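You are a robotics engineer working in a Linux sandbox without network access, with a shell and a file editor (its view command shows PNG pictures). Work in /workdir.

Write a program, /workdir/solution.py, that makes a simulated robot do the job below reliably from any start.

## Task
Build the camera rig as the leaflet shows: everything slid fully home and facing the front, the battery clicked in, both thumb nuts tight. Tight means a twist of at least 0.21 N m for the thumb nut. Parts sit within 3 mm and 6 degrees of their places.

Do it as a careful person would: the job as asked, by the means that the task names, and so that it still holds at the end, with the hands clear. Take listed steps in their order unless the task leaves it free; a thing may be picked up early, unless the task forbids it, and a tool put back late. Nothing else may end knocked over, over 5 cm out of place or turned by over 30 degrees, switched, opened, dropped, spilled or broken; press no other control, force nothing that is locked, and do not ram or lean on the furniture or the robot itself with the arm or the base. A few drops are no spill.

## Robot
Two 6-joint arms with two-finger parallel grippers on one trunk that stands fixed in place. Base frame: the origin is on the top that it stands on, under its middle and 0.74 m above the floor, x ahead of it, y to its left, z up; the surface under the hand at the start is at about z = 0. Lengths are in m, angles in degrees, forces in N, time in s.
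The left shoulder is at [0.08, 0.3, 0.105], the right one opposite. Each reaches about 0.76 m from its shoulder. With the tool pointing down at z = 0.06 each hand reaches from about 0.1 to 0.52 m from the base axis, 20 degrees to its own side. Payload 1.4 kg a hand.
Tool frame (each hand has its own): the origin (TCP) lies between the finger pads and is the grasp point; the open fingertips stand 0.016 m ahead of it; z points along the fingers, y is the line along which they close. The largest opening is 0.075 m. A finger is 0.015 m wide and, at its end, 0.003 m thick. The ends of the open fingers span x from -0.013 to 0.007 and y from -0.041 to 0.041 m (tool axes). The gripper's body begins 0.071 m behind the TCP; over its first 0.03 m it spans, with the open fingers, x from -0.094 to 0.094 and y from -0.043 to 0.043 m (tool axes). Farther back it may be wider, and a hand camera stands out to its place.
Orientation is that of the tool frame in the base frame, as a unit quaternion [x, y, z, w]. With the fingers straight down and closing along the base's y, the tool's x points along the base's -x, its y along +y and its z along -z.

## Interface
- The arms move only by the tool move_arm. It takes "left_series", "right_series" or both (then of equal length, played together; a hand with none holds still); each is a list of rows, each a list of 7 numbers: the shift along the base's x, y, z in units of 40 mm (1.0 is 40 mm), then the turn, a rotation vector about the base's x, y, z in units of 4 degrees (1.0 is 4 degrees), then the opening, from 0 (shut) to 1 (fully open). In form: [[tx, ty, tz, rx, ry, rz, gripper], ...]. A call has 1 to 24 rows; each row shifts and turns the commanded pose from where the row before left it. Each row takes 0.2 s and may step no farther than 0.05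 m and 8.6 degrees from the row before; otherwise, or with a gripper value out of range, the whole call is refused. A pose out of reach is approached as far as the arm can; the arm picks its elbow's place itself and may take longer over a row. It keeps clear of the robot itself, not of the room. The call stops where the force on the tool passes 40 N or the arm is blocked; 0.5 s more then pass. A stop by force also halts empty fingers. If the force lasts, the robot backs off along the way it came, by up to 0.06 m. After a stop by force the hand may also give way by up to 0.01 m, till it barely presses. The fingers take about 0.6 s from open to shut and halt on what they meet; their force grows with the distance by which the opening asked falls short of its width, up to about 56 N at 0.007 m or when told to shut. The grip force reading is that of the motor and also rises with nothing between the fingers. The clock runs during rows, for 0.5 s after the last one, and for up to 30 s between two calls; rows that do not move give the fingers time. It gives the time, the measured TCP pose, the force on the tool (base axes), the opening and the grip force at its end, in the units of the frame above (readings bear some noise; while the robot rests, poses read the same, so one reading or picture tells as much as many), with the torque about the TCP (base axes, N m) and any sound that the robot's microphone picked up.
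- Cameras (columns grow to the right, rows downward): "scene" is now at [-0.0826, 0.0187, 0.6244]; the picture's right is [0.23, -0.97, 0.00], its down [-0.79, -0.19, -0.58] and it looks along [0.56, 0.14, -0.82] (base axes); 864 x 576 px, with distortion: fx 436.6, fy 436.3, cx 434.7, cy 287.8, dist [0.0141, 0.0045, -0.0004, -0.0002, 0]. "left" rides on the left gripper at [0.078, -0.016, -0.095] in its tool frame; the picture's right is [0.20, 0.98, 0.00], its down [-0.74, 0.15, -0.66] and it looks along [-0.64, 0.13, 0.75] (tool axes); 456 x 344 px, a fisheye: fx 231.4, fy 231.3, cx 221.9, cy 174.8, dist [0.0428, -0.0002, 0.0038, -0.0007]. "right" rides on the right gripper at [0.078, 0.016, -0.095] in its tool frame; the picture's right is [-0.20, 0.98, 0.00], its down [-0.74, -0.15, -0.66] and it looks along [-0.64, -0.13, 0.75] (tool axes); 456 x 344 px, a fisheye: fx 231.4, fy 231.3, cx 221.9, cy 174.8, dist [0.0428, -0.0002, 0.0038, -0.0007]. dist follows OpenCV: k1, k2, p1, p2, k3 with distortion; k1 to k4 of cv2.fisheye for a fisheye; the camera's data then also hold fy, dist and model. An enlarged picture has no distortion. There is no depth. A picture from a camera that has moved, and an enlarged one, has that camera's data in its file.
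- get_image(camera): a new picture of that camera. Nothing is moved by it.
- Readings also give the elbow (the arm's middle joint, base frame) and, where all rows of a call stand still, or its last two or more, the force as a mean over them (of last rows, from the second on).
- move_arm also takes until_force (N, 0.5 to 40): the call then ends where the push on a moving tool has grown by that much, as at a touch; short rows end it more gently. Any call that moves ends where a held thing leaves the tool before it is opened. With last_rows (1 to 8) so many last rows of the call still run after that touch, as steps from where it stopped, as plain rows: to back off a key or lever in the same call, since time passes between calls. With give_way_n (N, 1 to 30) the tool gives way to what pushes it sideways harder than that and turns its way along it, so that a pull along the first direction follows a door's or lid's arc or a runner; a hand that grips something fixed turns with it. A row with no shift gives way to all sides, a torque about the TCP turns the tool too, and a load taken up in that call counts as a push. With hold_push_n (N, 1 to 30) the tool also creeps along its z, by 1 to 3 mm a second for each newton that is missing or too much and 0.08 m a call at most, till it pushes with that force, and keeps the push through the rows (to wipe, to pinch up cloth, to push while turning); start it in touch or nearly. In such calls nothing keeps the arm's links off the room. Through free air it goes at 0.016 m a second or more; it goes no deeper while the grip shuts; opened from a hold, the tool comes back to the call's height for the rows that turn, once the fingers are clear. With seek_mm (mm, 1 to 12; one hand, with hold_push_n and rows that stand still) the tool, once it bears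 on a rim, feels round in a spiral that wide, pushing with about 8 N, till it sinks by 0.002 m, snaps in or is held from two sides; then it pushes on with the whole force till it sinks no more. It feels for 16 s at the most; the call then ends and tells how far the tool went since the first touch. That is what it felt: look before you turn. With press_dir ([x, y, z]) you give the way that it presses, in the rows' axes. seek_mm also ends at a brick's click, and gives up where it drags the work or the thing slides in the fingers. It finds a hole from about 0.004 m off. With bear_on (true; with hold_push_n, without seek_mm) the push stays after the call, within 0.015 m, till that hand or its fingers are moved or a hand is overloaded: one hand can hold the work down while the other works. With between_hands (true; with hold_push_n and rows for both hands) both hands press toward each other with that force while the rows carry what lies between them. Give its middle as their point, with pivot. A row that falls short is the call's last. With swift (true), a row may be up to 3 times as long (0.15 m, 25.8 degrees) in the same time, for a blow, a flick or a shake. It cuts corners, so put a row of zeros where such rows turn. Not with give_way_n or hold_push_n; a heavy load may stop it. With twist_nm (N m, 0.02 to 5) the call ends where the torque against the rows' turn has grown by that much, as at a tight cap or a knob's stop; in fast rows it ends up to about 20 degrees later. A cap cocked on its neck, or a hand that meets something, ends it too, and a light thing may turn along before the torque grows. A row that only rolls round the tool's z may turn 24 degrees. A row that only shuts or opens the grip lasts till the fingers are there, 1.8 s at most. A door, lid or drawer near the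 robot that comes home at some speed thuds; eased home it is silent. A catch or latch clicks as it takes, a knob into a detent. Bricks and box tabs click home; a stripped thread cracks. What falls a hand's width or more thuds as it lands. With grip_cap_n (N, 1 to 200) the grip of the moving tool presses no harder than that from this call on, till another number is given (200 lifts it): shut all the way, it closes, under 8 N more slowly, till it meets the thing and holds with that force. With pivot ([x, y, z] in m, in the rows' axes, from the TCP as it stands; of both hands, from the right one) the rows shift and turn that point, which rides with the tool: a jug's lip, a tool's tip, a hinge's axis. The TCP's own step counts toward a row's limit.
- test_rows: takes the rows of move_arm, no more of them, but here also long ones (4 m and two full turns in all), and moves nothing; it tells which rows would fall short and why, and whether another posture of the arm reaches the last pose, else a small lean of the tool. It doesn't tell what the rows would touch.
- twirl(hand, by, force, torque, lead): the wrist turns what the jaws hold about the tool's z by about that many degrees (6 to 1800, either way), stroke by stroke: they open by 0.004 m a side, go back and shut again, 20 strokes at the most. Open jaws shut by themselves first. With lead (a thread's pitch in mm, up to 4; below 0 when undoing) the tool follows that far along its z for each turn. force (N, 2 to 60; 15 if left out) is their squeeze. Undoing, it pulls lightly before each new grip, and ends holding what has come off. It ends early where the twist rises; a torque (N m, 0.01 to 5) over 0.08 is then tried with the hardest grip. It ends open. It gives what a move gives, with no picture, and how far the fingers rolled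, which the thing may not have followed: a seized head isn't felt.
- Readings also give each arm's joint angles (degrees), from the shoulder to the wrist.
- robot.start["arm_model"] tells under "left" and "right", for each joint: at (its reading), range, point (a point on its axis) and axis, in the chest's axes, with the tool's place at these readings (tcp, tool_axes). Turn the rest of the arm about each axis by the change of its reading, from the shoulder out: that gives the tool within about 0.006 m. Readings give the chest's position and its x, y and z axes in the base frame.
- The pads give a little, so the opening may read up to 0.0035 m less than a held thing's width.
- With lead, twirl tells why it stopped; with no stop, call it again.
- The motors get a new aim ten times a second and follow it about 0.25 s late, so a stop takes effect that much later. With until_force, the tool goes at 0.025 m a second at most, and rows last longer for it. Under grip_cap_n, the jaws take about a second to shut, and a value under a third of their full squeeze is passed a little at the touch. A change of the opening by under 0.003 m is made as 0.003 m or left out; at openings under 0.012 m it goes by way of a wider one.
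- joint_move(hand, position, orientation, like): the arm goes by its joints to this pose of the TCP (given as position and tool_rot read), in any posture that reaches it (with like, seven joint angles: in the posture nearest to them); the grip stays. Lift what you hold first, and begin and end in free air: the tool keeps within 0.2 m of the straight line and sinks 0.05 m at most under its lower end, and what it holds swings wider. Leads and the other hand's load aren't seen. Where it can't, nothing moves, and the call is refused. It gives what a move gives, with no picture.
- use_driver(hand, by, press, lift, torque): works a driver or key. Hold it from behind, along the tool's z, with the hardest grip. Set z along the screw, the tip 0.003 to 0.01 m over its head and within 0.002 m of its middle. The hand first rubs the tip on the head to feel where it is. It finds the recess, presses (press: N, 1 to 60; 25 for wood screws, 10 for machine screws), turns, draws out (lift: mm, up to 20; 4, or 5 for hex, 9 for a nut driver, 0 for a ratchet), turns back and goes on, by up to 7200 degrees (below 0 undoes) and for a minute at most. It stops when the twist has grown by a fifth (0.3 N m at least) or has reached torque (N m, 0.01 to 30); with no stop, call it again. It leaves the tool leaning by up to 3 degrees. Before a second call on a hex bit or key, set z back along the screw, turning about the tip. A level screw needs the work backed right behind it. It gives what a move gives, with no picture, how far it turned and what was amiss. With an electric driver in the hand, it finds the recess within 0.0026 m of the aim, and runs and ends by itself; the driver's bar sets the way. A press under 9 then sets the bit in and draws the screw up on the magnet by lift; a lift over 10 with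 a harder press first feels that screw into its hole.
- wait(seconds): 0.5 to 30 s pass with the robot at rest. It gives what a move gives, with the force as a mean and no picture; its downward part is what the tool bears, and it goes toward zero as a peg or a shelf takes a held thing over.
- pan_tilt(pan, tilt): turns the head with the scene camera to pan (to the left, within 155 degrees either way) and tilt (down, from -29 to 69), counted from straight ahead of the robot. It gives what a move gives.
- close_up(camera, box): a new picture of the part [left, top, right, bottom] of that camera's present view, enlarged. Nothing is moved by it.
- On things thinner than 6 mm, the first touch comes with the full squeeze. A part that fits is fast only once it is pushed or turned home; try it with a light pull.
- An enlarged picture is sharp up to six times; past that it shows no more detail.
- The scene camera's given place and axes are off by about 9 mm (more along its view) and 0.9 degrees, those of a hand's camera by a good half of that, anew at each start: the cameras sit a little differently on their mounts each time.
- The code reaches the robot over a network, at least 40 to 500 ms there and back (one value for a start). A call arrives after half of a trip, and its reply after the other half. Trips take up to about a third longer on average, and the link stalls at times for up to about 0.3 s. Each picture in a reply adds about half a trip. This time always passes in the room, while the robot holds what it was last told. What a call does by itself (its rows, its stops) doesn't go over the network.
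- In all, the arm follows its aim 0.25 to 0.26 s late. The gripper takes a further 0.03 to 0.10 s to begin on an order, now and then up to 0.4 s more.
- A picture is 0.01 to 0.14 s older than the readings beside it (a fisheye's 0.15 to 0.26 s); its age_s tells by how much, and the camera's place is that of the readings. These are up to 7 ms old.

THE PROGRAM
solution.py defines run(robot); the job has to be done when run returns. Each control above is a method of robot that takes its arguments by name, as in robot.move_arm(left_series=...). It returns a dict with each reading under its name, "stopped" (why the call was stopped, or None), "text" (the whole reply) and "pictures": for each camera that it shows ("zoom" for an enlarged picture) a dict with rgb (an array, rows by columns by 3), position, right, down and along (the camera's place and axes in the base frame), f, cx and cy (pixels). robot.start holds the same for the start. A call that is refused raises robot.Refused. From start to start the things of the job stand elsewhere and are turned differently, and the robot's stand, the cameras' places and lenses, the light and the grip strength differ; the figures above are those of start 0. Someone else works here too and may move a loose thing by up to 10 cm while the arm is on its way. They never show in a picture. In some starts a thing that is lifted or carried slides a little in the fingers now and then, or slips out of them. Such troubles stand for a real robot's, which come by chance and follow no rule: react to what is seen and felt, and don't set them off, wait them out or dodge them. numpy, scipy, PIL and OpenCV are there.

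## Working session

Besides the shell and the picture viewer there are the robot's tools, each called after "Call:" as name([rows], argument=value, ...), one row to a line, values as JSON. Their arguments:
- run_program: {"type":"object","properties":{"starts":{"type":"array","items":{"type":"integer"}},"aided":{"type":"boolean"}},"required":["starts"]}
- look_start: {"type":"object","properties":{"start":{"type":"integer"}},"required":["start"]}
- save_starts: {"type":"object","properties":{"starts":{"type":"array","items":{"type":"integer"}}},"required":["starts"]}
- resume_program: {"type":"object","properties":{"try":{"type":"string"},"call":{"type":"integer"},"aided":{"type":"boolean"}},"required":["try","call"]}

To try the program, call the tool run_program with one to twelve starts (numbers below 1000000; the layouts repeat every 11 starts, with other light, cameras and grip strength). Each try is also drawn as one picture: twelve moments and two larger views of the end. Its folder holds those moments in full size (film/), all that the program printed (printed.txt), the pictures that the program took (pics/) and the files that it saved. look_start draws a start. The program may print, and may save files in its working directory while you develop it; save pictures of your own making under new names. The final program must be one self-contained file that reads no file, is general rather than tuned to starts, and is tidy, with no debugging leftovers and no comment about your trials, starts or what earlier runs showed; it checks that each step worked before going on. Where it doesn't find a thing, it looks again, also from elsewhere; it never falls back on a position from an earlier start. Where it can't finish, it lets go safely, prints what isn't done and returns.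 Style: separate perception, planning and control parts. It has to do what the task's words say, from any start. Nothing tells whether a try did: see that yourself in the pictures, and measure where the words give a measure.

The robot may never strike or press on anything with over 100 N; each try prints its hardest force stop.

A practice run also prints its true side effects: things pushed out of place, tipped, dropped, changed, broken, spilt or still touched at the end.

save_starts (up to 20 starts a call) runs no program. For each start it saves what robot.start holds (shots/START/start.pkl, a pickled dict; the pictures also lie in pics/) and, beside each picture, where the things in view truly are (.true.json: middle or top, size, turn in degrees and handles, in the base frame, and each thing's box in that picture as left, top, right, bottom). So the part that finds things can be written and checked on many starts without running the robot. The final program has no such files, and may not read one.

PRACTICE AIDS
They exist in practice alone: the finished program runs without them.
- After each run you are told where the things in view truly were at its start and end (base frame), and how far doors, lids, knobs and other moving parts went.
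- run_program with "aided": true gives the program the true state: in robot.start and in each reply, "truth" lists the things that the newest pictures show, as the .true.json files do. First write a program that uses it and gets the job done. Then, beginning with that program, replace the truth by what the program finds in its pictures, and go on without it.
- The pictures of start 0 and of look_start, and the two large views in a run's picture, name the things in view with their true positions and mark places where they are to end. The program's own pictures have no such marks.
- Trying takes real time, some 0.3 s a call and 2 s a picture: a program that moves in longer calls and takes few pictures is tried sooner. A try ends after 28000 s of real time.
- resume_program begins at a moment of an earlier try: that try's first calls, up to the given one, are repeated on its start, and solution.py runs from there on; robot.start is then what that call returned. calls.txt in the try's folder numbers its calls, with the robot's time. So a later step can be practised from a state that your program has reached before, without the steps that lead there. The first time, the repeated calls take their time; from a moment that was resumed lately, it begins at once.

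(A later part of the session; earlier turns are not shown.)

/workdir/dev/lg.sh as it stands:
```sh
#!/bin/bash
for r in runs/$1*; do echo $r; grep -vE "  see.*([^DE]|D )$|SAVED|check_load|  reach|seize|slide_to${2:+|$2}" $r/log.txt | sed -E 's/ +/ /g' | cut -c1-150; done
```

```bash
cd /workdir && cat src/j_skills.py | head -330
```

```text
# =====================================================================================
# Control: taking, passing and putting down
# =====================================================================================

class Handler:
    """Takes things, passes them from hand to hand and puts them down."""

    def __init__(self, world, drivers, scout):
        self.world, self.drivers, self.scout = world, drivers, scout

    def opening_for(self, body, hold):
        """The widest useful opening that the things round a grasp allow."""
        world, arm = self.world, hold.arm
        q = arm.posture_for(body.pose() @ hold.tool())[0][None]
        openings = [min(hold.grasp.width() + room * MM, WIDEST) for room in (24, 18, 12)]
        gaps = [Space(arm, world.obstacles(arm, [body]), world.wall, opening).clearance(q, 6 * MM)[0] for opening in openings]
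        return next(opening for opening, gap in zip(openings, gaps) if gap > gaps[-1] - MM)

    def reach(self, body, hold, opening, tolerance=1.5 * MM):
        """Brings the open fingers round a thing, steering by the hand's camera."""
        arm, driver = hold.arm, self.drivers[hold.arm]

        def aim(back):
            return body.pose() @ hold.tool() @ shift(z=-back)

        driver.opening = opening
        driver.travel(driver.first_free([aim(back) for back in (0.05, 0.04, 0.03)]))
        for back in (0.02, 0.0):
            body.loosen(spread_of([0.5, 0.5, 0.1], [0.1, 0.1, 0.5]), body.level_axes())
            if not self.world.look_at(arm.camera, body).good:
                self.world.lose(body)
                raise Trouble(f"the {body.kind} is not where it was")
            driver.glide(aim(back), 6 * MM)
        for _ in range(2):
            if pose_gap(arm.tool.pose(), aim(0))[0] > tolerance:
                driver.glide(aim(0))
        if pose_gap(arm.tool.pose(), aim(0))[0] > 7 * MM:
            raise Trouble(f"the fingers do not get to the {body.kind}")

    def seize(self, body, hold, squeeze=None):
        self.drivers[hold.arm].shut(squeeze or HANDLINGS[body.kind].squeeze)
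        if not hold.grasp.fills(hold.arm.width):
            raise Trouble(f"the fingers have missed the {body.kind}")

    def take(self, body, hold):
        """The thing now rides in the fingers, which have centred it."""
        arm, grasp = hold.arm, hold.grasp
        body.relabel(hold.symmetry)
        body.attach(arm.tool)
        arm.load, body.grasp = body, grasp
        body.loosen(spread_of([0.7, 3, 0.7], np.array([3, 2, 3]) * (1 + 3 * grasp.skewed)), grasp.pads())
        body.expect(arm.tool, inv(grasp.tool), spread_of([50, 0.3, 50], np.array([1, 50, 1]) * (1 + 20 * grasp.skewed)), grasp.pads())

    def check_load(self, arm):
        """Looks how the load lies in the fingers."""
        body = arm.load
        if not (self.world.look_at(arm.camera, body).good or self.world.look_at(self.world.scene, body).good):
            raise Trouble(f"the {body.kind} does not lie in the fingers as it should")

    def pick(self, body, hold):
        driver = self.drivers.use(hold.arm)
        self.reach(body, hold, self.opening_for(body, hold))
        lift = lift_of(hold.arm, body.kind, body.pose())
        self.seize(body, hold)
        self.take(body, hold)
        driver.withdraw(lift)
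        self.check_load(hold.arm)

    def open_hand(self, arm, parent, room=12 * MM):
        """Opens the fingers; the load stays on a parent from now on."""
        body, opening = arm.load, arm.load.grasp.width() + room
        body.attach(parent)
        arm.load = body.grasp = None
        self.drivers[arm].open(opening)

    def back_off(self, arm):
        self.drivers[arm].withdraw(-0.035 * arm.tool.pose()[:3, 2])

    def put(self, arm, goal):
        driver, body = self.drivers[arm], arm.load
        driver.travel(driver.posture(arm.tool_for(pose(lift_of(arm, body.kind, goal)) @ goal)))
        self.check_load(arm)
        self.world.look_at(self.world.scene, body)
        driver.glide(arm.tool_for(shift(z=5 * MM) @ goal))
        driver.glide(arm.tool_for(shift(z=-2 * MM) @ goal), 2.5 * MM, free=False)
        driver.press([arm.q], -1.5 * Z, apply(body.local, body.model.centre))
        driver.relax()
        self.open_hand(arm, None)
        body.loosen(spread_of(2, 3), body.level_axes())
        body.expect(None, goal, spread_of([50, 50, 0.2], [0.2, 0.2, 50]), body.level_axes())
        self.back_off(arm)
        if not self.world.look_at(arm.camera, body).good:
            body.astray = body.tumbled = True
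            raise Trouble(f"the {body.kind} does not stand as it was put down")

    def set_down(self, arm):
        """Puts the load on a free spot, or the filter back in its holder."""
        self.drivers.use(arm)
        goal = plan_set_down(self.world, arm)
        if goal is None:
            raise Trouble(f"there is no place to put the {arm.load.kind} down")
        self.put(arm, goal)

    def give_up_lost(self, arm):
        """Opens fingers that have lost their load, which may lie in any way below them."""
        body = arm.load
        self.open_hand(arm, None)
        body.local = shift(z=-apply(body.pose(), body.model.corners)[:, 2].min()) @ body.local
        body.astray, body.tumbled, body.joint = True, True, None

    def get_clear(self, arm):
        """Opens an empty hand and draws it back from whatever it is close to."""
        driver = self.drivers[arm]
        if driver.opening == 0:
            driver.relax()
            driver.open(arm.width + 0.016)
        if driver.space().clearance(arm.q[None])[0] < 0.015:
            self.back_off(arm)

    def hand_over(self, giver, goal, taker):
        body, driver = giver.load, self.drivers[giver]
        driver.travel(driver.posture(giver.tool_for(goal)))
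        self.check_load(giver)
        self.world.look_at(self.world.scene, body)
        self.reach(body, taker, min(taker.grasp.width() + PASSING_ROOM, WIDEST), MM)
        self.seize(body, taker)
        self.open_hand(giver, None, PASSING_ROOM)
        self.take(body, taker)
        self.back_off(giver)
        driver.park()
        self.check_load(taker.arm)

    def fetch(self, body, joint, host):
        """Gets a thing into a hand that can fit it; its axes are then those that it will have in its seat."""
        for _ in range(10):
            if body.astray:
                raise Trouble(f"the {body.kind} is not where it was")
            leg = plan_leg(self.world, body, joint, host)
            if leg is None:
                raise Trouble(f"no grasp takes the {body.kind} to its seat")
            if not self.scout.overlook(leg.body, leg.pick):
                self.scout.find_missing(4)
                continue
            self.pick(leg.body, leg.pick)
            if leg.taker is not None:
                self.hand_over(leg.pick.arm, leg.goal, leg.taker)
            elif leg.goal is not None:
                self.put(leg.pick.arm, leg.goal)
            if leg.seat_symmetry is not None:
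                body.relabel(inv(leg.seat_symmetry))
                return (leg.taker or leg.pick).arm
        raise Trouble(f"the {body.kind} does not come into a fitting grasp")


# =====================================================================================
# Control: fitting a thing to its host
# =====================================================================================

class Fitting:
    """One step of the leaflet: a thing is brought to its host and slid straight home."""

    DITHERS = [(0, 0), (0, 0), *[(radius * math.cos(2.4 * i), radius * math.sin(2.4 * i))
                                 for i, radius in enumerate(np.linspace(0.7, 2.0, 12) * MM)]]
    HOVER, DRAG, RECHECK = 2.5 * MM, 0.5, 3

    def __init__(self, handler, joint, body, host):
        self.handler, self.world, self.joint, self.body, self.host = handler, handler.world, joint, body, host
        self.tips, self.travel, self.stop = np.array(joint.tips) * MM, joint.travel * MM, joint.last_stretch * MM
        self.arm = self.driver = None

    def misfit(self):
        """How far the thing is short of its seat, how far beside its way, and by how much it is turned."""
        handling, centre, T = HANDLINGS[self.body.kind], self.body.model.centre, self.body.pose_in(self.host)
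        error = inv(self.joint.at(0)) @ T @ self.joint.symmetry_toward(T)
        offset, turned = apply(error, centre) - centre, rotvec(error[:3, :3])
        return (-offset @ self.joint.way, np.linalg.norm(np.cross(offset, self.joint.way)),
                np.linalg.norm(turned - handling.round * (turned @ handling.round)))

    def short(self):
        return self.misfit()[0]

    def engaged(self):
        short, beside, turned = self.misfit()
        return -8 * MM < short < self.travel - 3 * MM and beside < (4.5 if self.joint.shoe else 7) * MM and turned < 12 * DEG

    def seated(self, tolerance):
        short, beside, turned = self.misfit()
        return -4 * MM < short < tolerance and beside < 3 * MM and turned < 6 * DEG

    def aim(self, T):
        """The tool's pose that gives the thing a pose on its host."""
        return self.arm.tool_for(self.host.pose() @ T)

    def work_with(self, arm):
        self.arm, self.driver = arm, self.handler.drivers.use(arm)

    def study(self, radius):
        """Looks at the thing's tips and at its host, with the hand's camera and from the head."""
        bodies = self.world.family(self.host) + [self.body]
        for tip in self.tips if np.ptp(self.tips) > 0.1 else [self.tips.mean(0)]:
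            for camera in (self.arm.camera, self.world.scene):
                self.world.look(camera, bodies, apply(self.body.pose(), tip), radius)

    def sight(self, cameras):
        """Looks how the thing sits on its host, and tells whether it has been seen there."""
        body = self.body
        body.loosen(spread_of(0.8 + 1.5 * np.abs(self.joint.way), 1.5), pose(body.model.centre))
        return any([self.world.look(camera, self.world.family(body), body.centre(), body.model.radius + 0.03)[body].good
                    for camera in cameras])

    def inspect(self, arm):
        if not self.sight([arm.camera, self.world.scene]):
            self.body.astray = self.body.tumbled = True
            raise Trouble(f"the {self.joint.name} is not to be seen in its place")

    def has_shifted(self):
        """Whether a thing that had been fitted has left its seat; in doubt, a hand takes a closer look."""
        if self.sight([self.world.scene]) and self.seated(2 * MM):
            return False
        arm = self.handler.scout.look_at(self.body, self.world.arms, 0.25, 0.04, [self.world.scene.pose()[:3, 3]])
        if arm is not None:
            self.inspect(arm)
        return not self.seated(2 * MM)

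    def check_room(self):
        """Makes sure that the hand can follow the thing all the way, as that lies in the fingers now."""
        q, room = self.arm.posture_for(np.array([self.aim(self.joint.entry(6 * MM)), self.aim(self.joint.at(self.stop))]))
        space = Space(self.arm, self.world.obstacles(self.arm), self.world.wall, self.arm.width)
        if room.min() < -3 * DEG or space.clearance(q).min() < -5 * MM:
            raise Trouble(f"the {self.body.kind} has moved too far in the fingers")

    def approach(self):
        self.check_room()
        self.driver.travel(self.driver.first_free([self.aim(self.joint.entry(gap)) for gap in (0.022, 0.016, 0.01)]))
        self.handler.check_load(self.arm)
        self.world.look(self.arm.camera, self.world.family(self.host) + [self.body])
        self.study(0.06)
        self.check_room()
        self.driver.glide(self.aim(self.joint.entry(self.HOVER + 3.5 * MM)), 5 * MM)
        self.study(0.04)

    def push(self, postures, force, down=1.0):
        """Moves on while pushing along the way; a foot is held down in its shoe, and a host is held home in its own."""
        effort = force * self.joint.way - self.joint.shoe * down * Z
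        if self.joint.way[2] and self.host.joint is not None and self.host.joint.shoe:
            effort = effort + (0.4 + 0.2 * force) * Y
        self.driver.press(postures, self.host.pose()[:3, :3] @ effort, apply(self.body.local, self.tips.mean(0)))

    def slide_to(self, short, down=1.0):
        self.push(self.driver.line(self.aim(self.joint.at(short)), 3.5 * MM), self.DRAG + 0.4 * down * self.joint.shoe, down)

    def wiggle(self, force, down=1.0):
        middle = pose(apply(self.body.local, self.tips.mean(0)))
        angle = min(2 * DEG, 1.5 * MM / (np.ptp(self.tips[:, 0]) / 2 + MM))
        tools = [self.arm.tool.pose() @ middle @ turn(axis, side * angle) @ inv(middle)
                 for axis in self.body.local[:3, :3].T for side in (1, 1, -1, -1, 0)]
        self.push(self.driver.postures_near(tools), force, down)

    def touch_mouth(self, dither):
        """Lines the tips up just before the host and moves them on into it, or down before a shoe."""
        joint, driver = self.joint, self.driver
        onward = -Z if joint.shoe else joint.way
        hover = pose(dither[0] * X + dither[1] * np.cross(onward, X) * (not joint.shoe)) @ joint.entry(self.HOVER)

        def misses():
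            return apply(self.body.pose_in(self.host), self.tips) - apply(hover, self.tips)

        goal, inside = driver.posture(np.array([self.aim(hover), self.aim(pose(8 * MM * onward) @ hover)]))
        driver.home_in(goal, inside, lambda: np.linalg.norm(np.cross(misses(), onward), axis=1).max(),
                       (1.0 if joint.shoe else 0.45) * MM)
        depth = self.HOVER + (2 if joint.shoe else 6) * MM - misses().mean(0) @ onward
        driver.carry_on(np.outer(np.linspace(0, depth / (8 * MM), 6)[1:], inside - goal))

    def is_in(self, depth, look):
        """Whether the thing has gone in so far; a look may show that it is in farther than reckoned."""
        if self.short() > self.travel - depth and look:
            self.study(0.04)
            depth += MM
        return self.short() < self.travel - depth

    def goes_in(self, attempt):
        return self.is_in(3 * MM, attempt % 3 == 0)

    def enter(self):
        for attempt, dither in enumerate(self.DITHERS):
            self.touch_mouth(dither)
            if self.goes_in(attempt):
                return
            self.draw_out(self.HOVER + 2.5 * MM)
            if (attempt - 1) % self.RECHECK == 0:
                self.handler.check_load(self.arm)
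                self.study(0.04)
        raise Trouble(f"the {self.joint.name} does not go in")

    def draw_out(self, gap):
        """Takes the thing back the way that it came."""
        for T in [self.joint.at(self.travel)] * self.joint.shoe + [self.joint.entry(gap)]:
            self.driver.glide(self.aim(T), 4 * MM, free=False)

    def advance(self):
        """Slides the thing on till it is home; where it sticks, it is rocked and pushed harder."""
        forces = list(self.joint.forces)
        while forces and self.short() > self.stop + MM:
            before = self.short()
            step = min(before - self.stop + 2 * MM, 0.025 if self.joint.way[2] else 0.012)
            self.slide_to(before - step)
            if before - self.short() < 0.35 * step and self.short() > self.stop + MM:
                self.wiggle(forces.pop(0))
        self.push([self.arm.q] * 2, self.joint.forces[0])
        self.driver.relax()

    def drive_home(self):
        body = self.body
        for _ in range(3):
            self.advance()
            body.loosen(0.2 * np.sqrt(np.diag(body.play())))
            self.world.look(self.arm.camera, self.world.family(self.host) + [body], body.centre(), body.model.radius + 0.02)
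            if self.short() < self.stop + 2 * MM:
                break
        if self.short() > self.stop + 5 * MM:
            raise Trouble(f"the {self.joint.name} sticks on its way")
        self.release()

    def release(self):
        self.handler.open_hand(self.arm, self.host)
        self.body.joint = self.joint
        self.handler.back_off(self.arm)
        self.inspect(self.arm)
```

```bash
cd /workdir && tail -n +331 src/j_skills.py; cat src/k_job.py
```

```text
    def regrasp(self, squeeze=None):
        hold = plan_regrasp(self.world, self.body, self.joint, self.host)
        if hold is None:
            raise Trouble(f"no grasp reaches the {self.joint.name} where it sits")
        self.body.relabel(self.joint.symmetry_toward(self.body.pose_in(self.host)))
        self.work_with(hold.arm)
        self.handler.reach(self.body, hold, self.handler.opening_for(self.body, hold))
        self.handler.seize(self.body, hold, squeeze)
        self.handler.take(self.body, hold)
        self.body.relabel(inv(hold.symmetry))

    def mend(self):
        """Takes hold of a thing that is on its host, and drives it home."""
        self.regrasp()
        self.drive_home()

    def finish(self, tolerance):
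        """Does what is to do once the thing has been slid on, and tells within what it should then be of its seat."""
        if self.seated(tolerance):
            return tolerance
        self.mend()
        return 3 * MM

    def break_off(self):
        """Leaves the thing on its host if it is well in, or else takes it back out."""
        short, beside, _ = self.misfit()
        held = self.body.grasp.fills(self.arm.width)
        self.driver.relax()
        if self.engaged() and (short < 0.6 * self.travel or not held):
            self.release()
        elif short < self.travel + 0.01 and beside < 0.015 and held:
            self.draw_out(0.015)

    def run(self, tolerance):
        """Does what is still to do of the step."""
        holder = next((arm for arm in self.world.arms if arm.load is self.body), None)
        if holder is not None or not self.engaged():
            self.work_with(holder or self.handler.fetch(self.body, self.joint, self.host))
            self.approach()
            self.enter()
            self.drive_home()
        if not (self.engaged() and self.seated(self.finish(tolerance))):
            raise Trouble(f"the {self.joint.name} does not sit as it should")
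        self.body.expect(self.host, self.joint.at(0) @ inv(self.joint.symmetry_toward(self.body.pose_in(self.host))),
                         spread_of(0.7, 1.5 + 90 * np.abs(HANDLINGS[self.body.kind].round)), pose(self.body.model.centre))


class Shoeing(Fitting):
    """A foot is set down before its shoe and slid in."""

    DITHERS = Fitting.DITHERS[:7]

    def goes_in(self, attempt):
        down = min(1.5 + attempt, 6)
        self.slide_to(self.travel - 0.011, down)
        if self.short() > self.travel - 7 * MM:
            self.wiggle(self.joint.forces[0], down)
        return self.is_in(6 * MM, attempt % 3 == 0)


class Latching(Fitting):
    """The thing slides in as far as its latch and is then pressed home."""

    FORCES = (32, 38, 44, 52)

    def click(self):
        """Presses the thing into its latch with the shut fingers."""
        def top():
            return apply(self.body.pose(), self.body.model.high * Z)

        def aim(height):
            return pose(top() + height * Z, rotation) @ pose(-FINGERTIP)

        plan = plan_press(self.world, self.body, top(), self.host.pose()[:3, :3] @ Y)
        if plan is None:
            raise Trouble(f"no finger reaches the {self.joint.name}")
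        arm, rotation, way = plan
        self.work_with(arm)
        driver = self.driver
        driver.travel(driver.first_free([aim(0.02), aim(0.012)]))
        self.world.look(arm.camera, self.world.family(self.body), self.body.centre(), 0.05)
        driver.shut(20)
        driver.heard = ""
        for force in self.FORCES:
            driver.glide(aim(4 * MM), 5 * MM, force == self.FORCES[0])
            driver.glide(aim(-MM), 2 * MM, free=False)
            driver.bear_down(force * way, FINGERTIP)
            if "snap" in driver.heard or "click" in driver.heard:
                break
        driver.withdraw(0.03 * Z)
        driver.open(WIDEST)
        self.body.nudge(np.concatenate([-self.short() * Z / 2, np.zeros(3)]))
        self.body.loosen(spread_of([0, 0, 5], 0))
        self.inspect(arm)

    def finish(self, tolerance):
        if self.short() > self.stop + 4 * MM:
            self.mend()
        if self.short() > tolerance:
            self.click()
        return tolerance


class Screwing(Fitting):
    """A nut is set on its rod and turned down."""

    PITCH, TIGHT = 1.25 * MM, 0.25

    def twist(self, axis):
        """The torque about an upright axis that the tool reads."""
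        return (self.driver.moment + np.cross(self.arm.tool.pose()[:3, 3] - axis[:3, 3], self.driver.force))[2]

    def tighten(self):
        """Turns the nut down stroke by stroke, till two strokes running meet the torque."""
        def axis():
            return self.host.pose() @ self.joint.at(max(0.0, self.short()))

        def arc():
            return self.driver.posture(np.array([axis() @ turn(Z, angle) @ grasp.tool for angle in angles]))

        def stroke(down):
            postures = arc()
            self.driver.press([*postures[1:], postures[-1]], -down * Z, grasp.pinch.contact())
            return self.twist(axis())

        body, plan = self.body, plan_stroke(self.world, self.body, axis())
        if plan is None:
            raise Trouble(f"no hand can turn the {self.joint.name}")
        arm, grasp, angles = plan
        self.work_with(arm)
        middle = len(angles) // 2
        hold = Hold(arm, grasp, inv(body.pose()) @ axis() @ turn(Z, angles[middle]))
        self.handler.reach(body, hold, STROKE_OPENING)
        self.driver.follow(arc()[middle::-1])
        idle, sinking, met = stroke(0.0), self.PITCH * np.ptp(angles) / (2 * math.pi), 0
        for count in range(int(2 * self.stop / sinking) + 4):
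            self.driver.follow(arc()[-2::-1])
            if count % 3 == 0:
                body.loosen(spread_of([0.2, 0.2, 0.6], 0.3))
                self.world.look(arm.camera, [self.host, self.world.the("bar"), body], body.centre(), 0.04)
            self.handler.seize(body, hold)
            met = met + 1 if stroke(1.0) - idle > self.TIGHT else 0
            self.driver.relax()
            self.driver.open(STROKE_OPENING)
            body.nudge(np.concatenate([-np.clip(self.short(), 0, sinking) * Z, np.zeros(3)]))
            if met == 2:
                break
        self.driver.follow(arc()[:middle - 1:-1], free=False)
        self.handler.back_off(arm)
        self.inspect(arm)
        if met < 2:
            raise Trouble(f"the {self.joint.name} does not get tight")

    def finish(self, tolerance):
        if self.short() > self.stop + 4 * MM:
            self.mend()
        self.tighten()
        return 3 * MM


class Sleeving(Fitting):
    """Foam is worked over its host. The fingers flatten its mouth till the host has spread that, and it slides in them."""

    DITHERS = Fitting.DITHERS[:5]
    HOVER, DRAG, RECHECK, FIRM_SQUEEZE = 4.5 * MM, 2.5, 1, 22

    def is_spread(self):
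        return self.arm.width > self.body.grasp.width() - 2.5 * MM

    def goes_in(self, attempt):
        """Rocks the mouth on the host, harder and harder, till it spreads."""
        for force in np.array(self.joint.forces) + min(attempt / 2, 1.5):
            if not self.is_spread() and self.short() > self.travel / 2:
                self.wiggle(force)
        self.driver.relax()
        return self.is_spread() and self.misfit()[1] < 0.012

    def sight(self, cameras):
        """Tries the foam at places all along its host, since its outline tells little of how far on it is."""
        def put(short):
            body.place(self.host, self.joint.at(short), spread_of(0.8 + 2.2 * np.abs(self.joint.way), 2))

        def evidence(short):
            put(short)
            return sum(Sighting(world, view, camera, body, body.pieces()).evidence for camera, view in views)

        world, body, parent, local = self.world, self.body, self.body.parent, self.body.local
        middle = apply(self.host.pose() @ self.joint.at(self.travel / 3), body.model.centre)
        views = [(camera, world.picture(camera, middle, body.model.radius + 0.035)) for camera in cameras]
        for (camera, view), host in itertools.product(views, world.family(self.host)):
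            world.observe(view, camera, host)
        put(max(np.arange(0, self.travel, 6 * MM), key=evidence))
        if not any([world.observe(view, camera, body).good for camera, view in views]):
            body.place(parent, local, spread_of(3, 3))
            return False
        body.attach(parent)
        return True

    def askew(self):
        """How far the foam lies beside its place on the rig, as its host has play in its shoe."""
        centre = self.body.model.centre
        return np.linalg.norm(np.cross(apply(inv(self.square_seat()) @ self.body.pose(), centre) - centre, self.joint.way))

    def square_seat(self):
        return self.host.parent.pose() @ self.host.joint.at(0) @ self.joint.at(0)

    def seated(self, tolerance):
        return super().seated(tolerance) and self.askew() < tolerance + 0.5 * MM

    def advance(self):
        """Slides the foam on till the hand is at its place or is held up."""
        for _ in range(6):
            before = self.short()
            self.slide_to(max(before - 7 * MM, -MM))
            if self.short() < 0 or before - self.short() < 2 * MM:
                break
        self.driver.relax()

    def drive_home(self):
        self.world.look(self.arm.camera, self.world.family(self.host), self.host.centre(), 0.06)
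        for _ in range(2):
            self.advance()
            if self.sight([self.arm.camera, self.world.scene]) and self.short() < 0.6 * self.travel:
                return self.release()
            self.wiggle(self.joint.forces[0])
        raise Trouble(f"the {self.joint.name} sticks on its way")

    def mend(self):
        """Takes a firm hold, which the host inside now allows, slides the foam home and turns both to the front."""
        self.regrasp(self.FIRM_SQUEEZE)
        self.advance()
        seat = self.square_seat()
        goal, onward = self.driver.posture(self.arm.tool_for(np.array([seat @ pose(k * MM * self.joint.way) for k in (0, 1)])))
        self.driver.home_in(goal, onward, self.askew, 0.8 * MM, 3)
        self.driver.carry_on(np.outer([1, 2, 3], onward - goal))
        self.driver.relax()
        self.release()


FITTINGS = dict(camera=Shoeing, light=Shoeing, microphone=Shoeing, battery=Latching, nut=Screwing, windshield=Sleeving)


# =====================================================================================
# The job
# =====================================================================================

class Job:
    """Goes through the leaflet's steps; a step that fails is cleared up and tried anew."""

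    ATTEMPTS = 6
    UNLOCKED = ("camera", "hood", "light", "microphone", "filter", "windshield")

    def __init__(self, robot):
        self.world = World(robot)
        self.drivers = Drivers(self.world)
        self.scout = Scout(self.world, self.drivers)
        self.handler = Handler(self.world, self.drivers, self.scout)
        self.fitting, self.done = None, []

    def persist(self, action, attempts):
        """Tells whether an action worked in one of so many attempts."""
        for _ in range(attempts):
            try:
                action()
                return True
            except (Trouble, self.world.robot.Refused, ValueError) as trouble:
                print(f"Setback: {trouble}.")
                self.world.setbacks += 1
        return False

    def part_for(self, joint):
        """The thing that is in a joint already, or else the nearest one that is free."""
        seat = apply(self.world.the(joint.host).pose(), np.array(joint.seat) * MM)
        parts = [body for body in self.world.bodies
                 if body.kind == joint.kind and (body.joint is None or body.joint.name == joint.name)]
        return min(parts, key=lambda body: (body.joint is None, body.grasp is None, body.astray,
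                                            np.linalg.norm(body.centre() - seat)))

    def fitting_for(self, joint):
        return FITTINGS.get(joint.kind, Fitting)(self.handler, joint, self.part_for(joint), self.world.the(joint.host))

    def clear_up(self, keep):
        """Frees the hands after a setback; a part that was on its way to its seat may be kept in hand."""
        fitting, self.fitting = self.fitting, None
        keep = keep and fitting is not None and fitting.arm is not None
        if fitting is not None:
            fitting.body.setbacks += 1
            keep = keep and (fitting.body.setbacks % 2 == 1 or fitting.body.kind == "filter")
            if fitting.arm is not None and fitting.arm.load is fitting.body:
                fitting.break_off()
        for arm in self.world.arms:
            if arm.load is not None and not arm.load.grasp.fills(arm.width):
                self.handler.give_up_lost(arm)
            if arm.load is None:
                self.handler.get_clear(arm)
        for arm in self.world.arms:
            if arm.load is not None and not keep:
                self.handler.set_down(arm)

    def is_busy(self):
        return self.fitting is not None or any(arm.load is not None for arm in self.world.arms)

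    def fit(self, joint, tolerance):
        if self.is_busy():
            self.clear_up(keep=True)
        if not self.is_busy():
            self.scout.find_missing(12 if self.part_for(joint).astray or self.world.the(joint.host).astray else 3)
        fitting = self.fitting_for(joint)
        for body in (fitting.body, fitting.host):
            if body.astray:
                raise Trouble(f"the {body.kind} is not to be found")
        self.fitting = fitting
        fitting.run(tolerance)
        self.fitting = None

    def refit(self, joint):
        if self.is_busy() or self.part_for(joint).astray or self.fitting_for(joint).has_shifted():
            self.fit(joint, 2 * MM)

    def review(self, joints):
        """Looks once more at those of some finished steps that nothing locks, and mends what has come undone."""
        for joint in joints:
            if joint.kind in self.UNLOCKED and not self.persist(lambda: self.refit(joint), 3):
                self.done.remove(joint.name)
                self.persist(self.withdraw, 3)

    def build(self):
        for joint in JOINTS:
            if joint.name not in self.done:
                if not self.persist(lambda: self.fit(joint, 1.5 * MM), self.ATTEMPTS):
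                    return
                self.done.append(joint.name)
                self.review([under for under in self.finished()
                             if under.kind == joint.host and not self.fitting_for(under).seated(2 * MM)])
        self.persist(self.withdraw, 3)
        self.review(self.finished())

    def finished(self):
        return [joint for joint in JOINTS if joint.name in self.done]

    def withdraw(self):
        self.clear_up(keep=False)
        for driver in self.drivers.values():
            driver.park()

    def run(self):
        if self.persist(self.scout.start, 2):
            self.build()
        self.persist(self.withdraw, 3)
        undone = [joint.name for joint in JOINTS if joint.name not in self.done]
        print("Not done: " + ", ".join(undone) + "." if undone else "The rig is built.")


def run(robot):
    Job(robot).run()
```

```bash
cd /workdir && dev/lg.sh 060 | cut -c1-220 | head -150; cat dev/hooks.py
```

```text
runs/060_start104
832 ===== windshield cpu 0 12:04:59
832 plan_leg windshield r(0, -2, 15.5)5deg cost 5.7 seat
837 overlook True
856 approach [[1.1, -50.1, -2.0]] doubt [0.6 0.5 0.4 0.4 0.9 0.4]
859 home_in 0.09
861 wiggle 3 short 31.9 beside 2.3 turn 1.7 [ 2. -8. -2.] w 22.6
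862 wiggle 4 short 29.8 beside 5.3 turn 3.6 [ 4. -10. -1.] w 22.4
863 wiggle 5 short 26.1 beside 9.7 turn 6.4 [-2. -7. -1.] w 22.6
864 wiggle 6 short 18.6 beside 11.7 turn 10.7 [-2. -8. -2.] w 30.2
865 goes_in 0 False [[-9.8, -24.1, -2.0]] [ 1. -1. 0.] w 30.2
867 see r windshield 0.43 258mm [0.1 -0.1 -0.1 0.1 -0.0 -0.1] BAD
868 TROUBLE the windshield does not lie in the fingers as it should
868 ===== windshield cpu 4 12:06:07
872 see r windshield 1.20 318mm [0.1 -1.4 -0.2 5.8 0.0 -21.8] WIDE
875 TROUBLE the windshield has moved too far in the fingers
875 ===== windshield cpu 5 12:06:14
886 plan_leg windshield r(0, -2, 15.5)30deg cost 1.8 seat
888 overlook True
899 see r microphone 0.99 271mm [1.1 0.2 -0.2 0.1 -0.3 -1.1] WIDE
899 see r windshield 1.01 242mm [-3.6 -0.0 -1.6 -0.1 -0.1 0.4] WIDE
900 see r windshield 0.92 248mm [-0.5 0.2 -0.1 0.5 -0.2 -0.3] WIDE
901 see s bar 0.03 144mm [-0.0 0.0 0.0 0.0 -0.0 0.0] BAD
903 see r windshield 1.05 121mm [3.9 -0.1 1.9 -0.2 -0.1 0.4] WIDE
904 see s bar 0.10 38mm [0.0 0.0 0.0 0.0 -0.0 0.0] BAD
904 approach [[3.8, -49.5, 4.2]] doubt [1.2 0.7 0.7 0.9 1.6 1.6]
909 home_in 0.43
911 wiggle 3 short 34.3 beside 3.6 turn 2.2 [-4. -3. 2.] w 23.4
912 wiggle 4 short 33.7 beside 4.7 turn 4.6 [-5. -4. 0.] w 23.4
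913 wiggle 5 short 32.5 beside 5.9 turn 7.5 [-5. -5. 1.] w 22.2
914 wiggle 6 short 31.9 beside 7.4 turn 10.1 [-7. -6. 0.] w 22.2
915 goes_in 0 False [[6.0, -36.0, 6.9]] [ 2. -2. -1.] w 22.2
918 see r stand 0.97 80mm [-9.2 3.0 -0.5 -0.2 -0.0 6.4] WIDE
918 see r bar 0.98 321mm [8.0 -3.3 0.4 -1.0 0.4 -6.3] WIDE
919 see s bar 0.04 71mm [0.2 -0.1 -0.1 -0.0 -0.0 -0.0] BAD
920 home_in 0.34
922 wiggle 3.5 short 34.8 beside 4.4 turn 2.5 [-5. -4. 1.] w 22.2
923 wiggle 4.5 short 33.5 beside 6.2 turn 5.2 [-2. -7. 0.] w 22.2
924 wiggle 5.5 short 33.0 beside 8.0 turn 7.7 [-7. -6. 1.] w 22.2
925 wiggle 6.5 short 31.7 beside 10.5 turn 10.9 [-5. -7. 1.] w 22.2
926 goes_in 1 False [[6.8, -36.0, 10.8]] [ 1. -1. -1.] w 22.2
928 see r windshield 0.87 170mm [-1.3 -2.2 -0.9 -2.4 -0.1 4.5] WIDE
930 see s bar 0.02 56mm [0.0 -0.0 -0.0 -0.0 -0.0 -0.0] BAD
933 home_in 0.46
935 wiggle 4 short 34.3 beside 3.6 turn 2.4 [-4. -4. 2.] w 22.2
936 wiggle 5 short 33.3 beside 4.6 turn 5.0 [-6. -6. 1.] w 22.2
937 wiggle 6 short 32.8 beside 5.3 turn 7.4 [-9. -5. 0.] w 22.2
938 wiggle 7 short 32.2 beside 6.8 turn 9.9 [-6. -6. 1.] w 22.2
939 goes_in 2 False [[5.9, -36.7, 5.9]] [ 2. -2. 0.] w 22.2
942 see r stand 0.85 62mm [0.7 0.4 -0.1 0.0 -0.0 -3.8] WIDE
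942 see r bar 1.28 358mm [0.5 0.5 0.5 0.3 -0.2 3.8] WIDE
942 see r windshield 1.10 113mm [1.9 -1.5 1.1 -2.4 0.0 3.6] WIDE
943 see s bar 0.43 164mm [0.0 -0.1 -0.1 -0.0 0.0 -0.1] BAD
950 home_in 0.40
952 wiggle 4.5 short 35.1 beside 3.8 turn 2.4 [-5. -4. 1.] w 22.2
953 wiggle 5.5 short 34.6 beside 4.9 turn 4.8 [-6. -5. 0.] w 22.2
954 wiggle 6.5 short 34.2 beside 5.3 turn 6.7 [-6. -5. 1.] w 22.2
955 wiggle 7.5 short 33.5 beside 5.5 turn 8.8 [-2. -9. -0.] w 22.2
956 goes_in 3 False [[4.3, -37.9, 5.5]] [-0. -1. -0.] w 22.2
966 home_in 0.15
968 wiggle 4.5 short 34.7 beside 4.3 turn 2.5 [-5. -4. 1.] w 22.2
969 wiggle 5.5 short 33.7 beside 6.2 turn 5.1 [-5. -6. 1.] w 22.2
970 wiggle 6.5 short 33.6 beside 7.3 turn 7.4 [-6. -6. 1.] w 22.2
971 wiggle 7.5 short 31.7 beside 10.9 turn 10.4 [-5. -8. 1.] w 22.2
972 goes_in 4 False [[7.9, -35.6, 10.5]] [ 0. -2. 0.] w 22.2
974 see r windshield 0.93 164mm [-1.3 -1.6 -0.6 -2.8 -0.2 4.8] WIDE
975 see r windshield 1.13 106mm [2.8 -1.7 1.5 -1.9 -0.0 2.6] WIDE
976 TROUBLE the windshield does not go in
976 ===== windshield cpu 15 12:10:49
981 see r stand 1.01 152mm [1.8 -1.5 -0.0 0.1 0.0 -0.8] WIDE
981 see r microphone 1.01 319mm [-1.9 -0.0 -0.5 -0.9 0.6 2.2] WIDE
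982 see s stand 1.05 31mm [0.6 0.5 0.0 -0.0 0.0 0.9] WIDE
984 see r windshield 1.13 110mm [2.3 -1.6 1.2 -1.9 -0.0 2.9] WIDE
985 approach [[-1.4, -50.0, -6.1]] doubt [1.2 0.8 0.7 1.1 1.1 1.9]
991 home_in 0.66
993 wiggle 3 short 36.8 beside 6.0 turn 1.8 [-5. -2. 0.] w 22.2
994 wiggle 4 short 35.8 beside 6.5 turn 3.5 [-5. -4. 0.] w 22.2
995 wiggle 5 short 35.5 beside 7.4 turn 4.9 [-5. -4. -0.] w 22.2
996 wiggle 6 short 35.4 beside 8.0 turn 6.3 [-8. -5. -0.] w 22.2
997 goes_in 0 False [[5.4, -38.7, 6.3]] [-0. 0. 0.] w 22.2
1007 home_in 0.28
1009 wiggle 3.5 short 35.3 beside 7.6 turn 2.4 [-5. -2. 1.] w 22.2
1010 wiggle 4.5 short 34.1 beside 8.5 turn 4.2 [-4. -6. -0.] w 22.2
1011 wiggle 5.5 short 34.1 beside 10.3 turn 5.9 [-9. -4. 1.] w 22.2
1012 wiggle 6.5 short 33.4 beside 12.3 turn 7.7 [-6. -5. 0.] w 22.2
1013 goes_in 1 False [[8.9, -36.9, 9.7]] [ 3. -1. -1.] w 22.2
1016 see r windshield 1.18 112mm [1.9 -1.5 0.9 -1.7 -0.0 3.0] WIDE
1025 home_in 1.50
1027 wiggle 4 short 35.8 beside 6.6 turn 2.4 [-5. -3. 0.] w 22.2
1028 wiggle 5 short 35.3 beside 7.0 turn 4.2 [-4. -5. -1.] w 22.2
1029 wiggle 6 short 34.7 beside 7.0 turn 5.7 [-7. -5. 1.] w 22.2
1030 wiggle 7 short 34.6 beside 6.9 turn 7.2 [-7. -6. -1.] w 22.2
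1031 goes_in 2 False [[4.6, -38.0, 6.2]] [ 3. -2. -1.] w 22.2
1038 home_in 0.24
1040 wiggle 4.5 short 36.1 beside 3.8 turn 1.9 [-6. -4. 0.] w 22.2
1041 wiggle 5.5 short 34.9 beside 4.9 turn 3.8 [-1. -5. -1.] w 22.2
1042 wiggle 6.5 short 34.3 beside 5.4 turn 5.2 [-7. -5. -0.] w 22.2
1043 wiggle 7.5 short 33.7 beside 5.7 turn 6.8 [-7. -6. 0.] w 22.2
1044 goes_in 3 False [[4.3, -37.3, 3.7]] [ 2. -1. -0.] w 22.2
1056 home_in 1.38
1058 wiggle 4.5 short 35.3 beside 5.4 turn 2.5 [-6. -4. 0.] w 22.2
1059 wiggle 5.5 short 34.3 beside 6.9 turn 4.2 [-6. -6. 0.] w 22.2
1060 wiggle 6.5 short 34.2 beside 7.3 turn 5.8 [-7. -6. 0.] w 22.2
1061 wiggle 7.5 short 33.9 beside 7.5 turn 7.1 [-7. -6. 0.] w 22.2
1062 goes_in 4 False [[6.3, -37.8, 4.7]] [-0. -2. 0.] w 22.2
1066 TROUBLE the windshield does not go in
1066 ===== windshield cpu 21 12:15:54
1066 FINISHED ['camera', 'battery', 'hood', 'left grip', 'right grip', 'top bar', 'left nut', 'right nut', 'light', 'microphone', 'filter'] cpu 21 12:


# ---- development hooks ----
import pickle, io, os, sys, time, json
np.set_printoptions(precision=2, suppress=True, linewidth=200)
class Counted:
    def __init__(s, robot, n=0): s.r = robot; s.n = n; s.start = robot.start; s.Refused = robot.Refused; s.truth = {}; s.last = None
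    def __getattr__(s, name):
        f = getattr(s.r, name)
        def g(**k):
            r = f(**k); s.n += 1; s.last = r
            if r.get('truth'): s.truth = r['truth']
            if name != 'close_up' and name != 'get_image':
                t = r.get('text', '')
                extra = [l for l in t.split('\n') if any(w in l.lower() for w in ('sound', 'heard', 'click', 'thud', 'slip', 'short'))]
                if extra: say('   text:', ' | '.join(extra)[:300])
            return r
        return g
ROBOT = None
LOG = open('log.txt', 'w')
def fmt(a):
    if isinstance(a, np.ndarray) and a.shape == (6,): return '[' + ' '.join(f'{v:.1f}' for v in a / spread_of(1, 1)) + ']'
    if isinstance(a, (float, np.floating)): return f'{a:.4g}'
    return str(a)
def say(*a): LOG.write(f'{ROBOT.n if ROBOT else 0} ' + ' '.join(map(fmt, a)) + '\n'); LOG.flush()
def spy(cls, name, after):
    f = getattr(cls, name) if isinstance(cls, type) else globals()[name]
    def g(*a, **k):
        r = f(*a, **k); t = after(r, *a, **k)
        if t is not None: say(f'  {name}', *t)
        return r
    if isinstance(cls, type): setattr(cls, name, g)
    else: globals()[name] = g
def mis(s):
    a, b, c = s.misfit(); return f'short {a/MM:.1f} beside {b/MM:.1f} turn {c/DEG:.1f}'
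def frc(s): return np.round(s.host.pose()[:3, :3].T @ s.driver.force, 0)
def tiperr(s): return np.round((apply(s.body.pose_in(s.host), s.tips) - apply(s.joint.at(0), s.tips)) / MM, 1).tolist()
for _c in (Fitting, Shoeing, Sleeving): spy(_c, 'goes_in', lambda r, s, a: (a, r, tiperr(s), frc(s), f'w {s.arm.width/MM:.1f}'))
spy(Fitting, 'approach', lambda r, s: (tiperr(s), 'doubt', np.sqrt(np.diag(s.body.doubt(s.host)))))
spy(Fitting, 'wiggle', lambda r, s, *a: (float(a[0]), mis(s), frc(s), f'w {s.arm.width/MM:.1f}'))
spy(Fitting, 'slide_to', lambda r, s, *a: ('   ', mis(s), frc(s)))
spy(Fitting, 'advance', lambda r, s: (mis(s),))
spy(Sleeving, 'sight', lambda r, s, c: (s.joint.name, r, mis(s), f'askew {s.askew()/MM:.1f}'))
spy(Fitting, 'sight', lambda r, s, c: (s.joint.name, r, mis(s)))
spy(Fitting, 'has_shifted', lambda r, s: (r,) if r else None)
spy(Fitting, 'regrasp', lambda r, s, *a: (mis(s), f'w {s.arm.width/MM:.1f}'))
spy(Screwing, 'twist', lambda r, s, a: (f'{r:.2f} h {s.short()/MM:.1f} w {s.arm.width/MM:.1f}',))
spy(Driver, 'home_in', lambda r, s, g, o, m, *t: (f'{m()/MM:.2f}',))
spy(Handler, 'reach', lambda r, s, b, h, *a: (pose_twist(inv(b.pose() @ h.tool()) @ h.arm.tool.pose()),))
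spy(Handler, 'seize', lambda r, s, b, h, *a: None if b.joint else (f'{h.arm.width/MM:.1f}/{h.grasp.pinch.width}', ROBOT.last[h.arm.hand + '_grasp_force']))
spy(Handler, 'check_load', lambda r, s, a: (pose_twist(inv(a.load.grasp.pads()) @ inv(a.load.local) @ pose(a.load.grasp.pinch.contact())),))
def describe(leg):
    if leg is None: return 'NONE'
    T = leg.body.pose() @ leg.pick.tool()
    return f"{leg.body.kind} {leg.pick.arm.hand[0]}{leg.pick.grasp.pinch.centre}{'S'*leg.pick.grasp.skewed}{np.arccos(-T[2,2])/DEG:.0f}deg cost {leg.cost:.1f} " + ('PASS' if leg.taker else 'seat' if leg.goal is None else f'put {leg.goal[:2,3].round(2)}')
spy(None, 'plan_leg', lambda r, *a: (describe(r),))
spy(None, 'plan_stroke', lambda r, *a: (r and (r[0].hand, round(np.arccos(-r[1].tool[2, 2]) / DEG), 6 * len(r[2]) - 6),))
_learn = Driver.learn
def _l(s, start):
    with open('follow.pkl', 'ab') as f: pickle.dump(dict(hand=s.arm.hand, start=start, q=s.arm.q, miss=s.command - s.lean * s.friction - s.bearing(s.arm.q) - s.arm.q, lean=s.lean.copy(), friction=s.friction.copy(), load=s.arm.load and s.arm.load.kind), f)
    _learn(s, start)
Driver.learn = _l
_send = Driver.send
def _sd(s, commands, **o):
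    c0 = s.command
    try: _send(s, commands, **o)
    except Trouble as t:
        if 'stopped' in str(t): say('   SEND from', np.round(c0 / DEG).tolist(), 'to', np.round(commands[-1] / DEG).tolist(), len(commands), 'at', np.round(s.arm.q / DEG).tolist(), s.force)
        raise
Driver.send = _sd
_tr = Trouble.__init__
def _t(s, *a): _tr(s, *a); say('TROUBLE', *a)
Trouble.__init__ = _t
SHARED = {**{'M' + k: v for k, v in MODELS.items()}, **{'H' + k: v for k, v in HANDLINGS.items()}}
class P(pickle.Pickler):
    def persistent_id(s, o):
        if isinstance(o, Counted): return 'robot'
        if isinstance(o, type) and globals().get(o.__name__) is o and o.__module__ == World.__module__: return 'C' + o.__name__
        if isinstance(o, (Model, Handling)): return next(k for k, v in SHARED.items() if v is o)
class U(pickle.Unpickler):
    def persistent_load(s, k): return ROBOT if k == 'robot' else globals()[k[1:]] if k[0] == 'C' else SHARED[k]
Scout.__getstate__ = lambda s: {k: v for k, v in s.__dict__.items() if k != 'start'}
Finder.__getstate__ = lambda s: {**s.__dict__, 'patterns': {}}
def _gs(s): return {**s.__dict__, 'rgb': None, 'ov': None, '_levels': []}
View.__getstate__ = _gs
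def save(state, tag):
    with open(f'state_{tag.replace(" ", "_")}.pkl', 'wb') as f: pickle.dump(ROBOT.n, f); P(f).dump(state)
    say('SAVED', tag)
def load(path):
    with open(path, 'rb') as f: ROBOT.n = pickle.load(f); return U(f).load()
_init = Sighting.__init__
SHOTS = [0]
def _sight(s, world, view, camera, frame, pieces, leeway=0.0):
    _init(s, world, view, camera, frame, pieces, leeway)
    s.view, s.name = view, getattr(frame, 'kind', 'tool')
    if s.length > 0 and CFG.get('draw', 1):
        cams, poses = s.fit.place(s.fit.x); s.px = Edges(view, cams[0], s.fit.models, poses, s.fit.wanted, 3, 1500).pixels
Sighting.__init__ = _sight
def _seen(s, w, view, camera, body, tell=True):
    if s.length > 0 and CFG.get('draw', 1):
        if not hasattr(view, 'ov'): view.ov = (255 * (view.rgb[:, :, ::-1] / 255.) ** .6).astype('u1').copy(); view.n = ROBOT.n
        for x, y in np.rint(s.px).astype(int):
            if 0 <= y < view.ov.shape[0] and 0 <= x < view.ov.shape[1]: view.ov[y, x] = (255, 0, 255) if s.good else (0, 255, 255)
        cv2.imwrite(f'ov{view.n:04d}.jpg', view.ov, [1, 88])
    if s.length > 0 and tell: say('     see', camera.name[0], s.name, f'{s.score:.2f} {s.length*1e3:.0f}mm', s.fit.x, 'WIDE' * (np.ndim(s.leeway) > 0) + ('' if s.good else ' BAD' if s.shown else ' few'))
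spy(World, 'best_sighting', _seen)
def _dump(s, w, view, camera, body):
    if body.kind == CFG.get('dump') and s.shown:
        with open(f'dump{ROBOT.n:04d}.pkl', 'wb') as f: pickle.dump(ROBOT.n, f); P(f).dump((w, view, camera, body, cv2.imencode('.jpg', view.rgb, [1, 97])[1]))
spy(World, 'best_sighting', _dump)
spy(Finder, 'bear_out', lambda r, s, c, b: (b.kind, 'lost' if b.astray else 'ok' if b.found_from is None else 'open'))
def kind_of(n): return {'leaflet': 'easel'}.get(n.split()[-1], n.split()[-1])
def layout_of(robot):
    tr = robot.start['truth']; tr = tr['things'] if isinstance(tr, dict) else tr
    st = next(t for t in tr if 'stand' in t['name'])
    lay = min(LAYOUTS.values(), key=lambda l: np.linalg.norm(np.array(l[0]['centre']) - st['centre']))
    out = []
    for t in lay:
        n = kind_of(t['name']); T = flat_pose(*t['centre'][:2], t['yaw'] * DEG, .005 if n == 'filter' else 0)
        out.append((n, T @ rest(n, LYING) if t['tilt'] else T))
    return out
def truth_world(robot, w=None):
    w = w or World(robot)
    for n, T in layout_of(robot):
        b = next(b for b in w.missing() if b.kind == n); suppose(b, b.model, None, T, 1.5, 1, True); b.astray = False; b.certainty = 99; w.on_table.append(T[:2, 3])
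    return w
TRUE = []
def off(kind, T):
    if not TRUE: return ''
    k = kind.replace('filled_', ''); m = MODELS[k]
    U = min((U for n, U in TRUE if n == k), key=lambda U: np.linalg.norm(apply(U, m.centre) - apply(T, m.centre)))
    d = np.linalg.norm(apply(U, m.centre) - apply(T, m.centre)) / MM; a = min(pose_gap(T @ S, U)[1] for S in symmetries_of(k)) / DEG
    return f'{"T" if d < 20 and a < 12 else "R" if d < 20 else "F"}{d:.0f}/{a:.0f}'
def _trials(r, s, body, view, camera, centre):
    if CFG.get('draw', 1) and r:
        best = max(r, key=lambda t: t.evidence).sighting; best.name = body.kind; _seen(best, s.world, view, camera, body, False)
    return (camera.name[0], body.kind, ' '.join(f'[{off(body.kind, t.guess.pose)} g{t.guess.score:.2f} f{t.sighting.score:.2f} e{t.evidence:.0f}]' for t in r))
spy(Finder, 'trials', _trials)
spy(Finder, 'accept', lambda r, s, t, rv: (t.body.kind, off(t.body.kind, t.body.pose()), f'cert {t.body.certainty:.0f}', t.body.centre()))
spy(Finder, 'recall', lambda r, s, c, b: (b.kind, not b.astray))
spy(Finder, 'search', lambda r, s, c, *a: (c.name, 'missing', [b.kind for b in s.world.missing()], f'cpu {time.process_time():.0f}'))
spy(World, 'lose', lambda r, s, b: (b.kind,))
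spy(Scout, 'go_to_lookout', lambda r, s, l: (len(l), r and r.hand, r and r.tool.pose()[:3, 3]))
spy(Scout, 'overlook', lambda r, s, b, h: (r,))
spy(Scout, 'calibrate', lambda r, s, a: (a.hand, np.round(a.links.errors[:6] / DEG, 1).tolist()))
import traceback
_persist = Job.persist
def _p(s, action, attempts):
    def act():
        try: action()
        except Trouble: raise
        except Exception: say('CRASH', traceback.format_exc()); raise
    return _persist(s, act, attempts)
Job.persist = _p
def truth_of(body):
    tr = ROBOT.truth; tr = tr['things'] if isinstance(tr, dict) else tr
    c = [t for t in tr if kind_of(t['name']) == body.kind]
    return min(c, key=lambda t: np.linalg.norm(body.centre() - t['centre'])) if c else None
JOB = []
def presave(cls, name):
    f = getattr(cls, name)
    def g(s, *a):
        if JOB: save(JOB[0], f'{name}{ROBOT.n}')
        return f(s, *a)
    setattr(cls, name, g)
presave(Latching, 'click'); presave(Screwing, 'tighten')
spy(Driver, 'bear_down', lambda r, s, f, p: (s.arm.hand, f, (s.arm.q / DEG).round().tolist(), s.heard))
def peek(s):
    if not CFG.get('peek'): return ''
    ROBOT.get_image(camera=s.arm.hand)
    out = []
    for b in (s.body, s.host):
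        t = truth_of(b); out.append(None if t is None else (np.round(np.array(t['centre']) * 1e3, 1).tolist(), t.get('yaw')))
    return f'TRUE {out} belief {(s.body.centre() * 1e3).round(1)}'
spy(Fitting, 'push', lambda r, s, *a: (peek(s),) if CFG.get('peek') else None)
```

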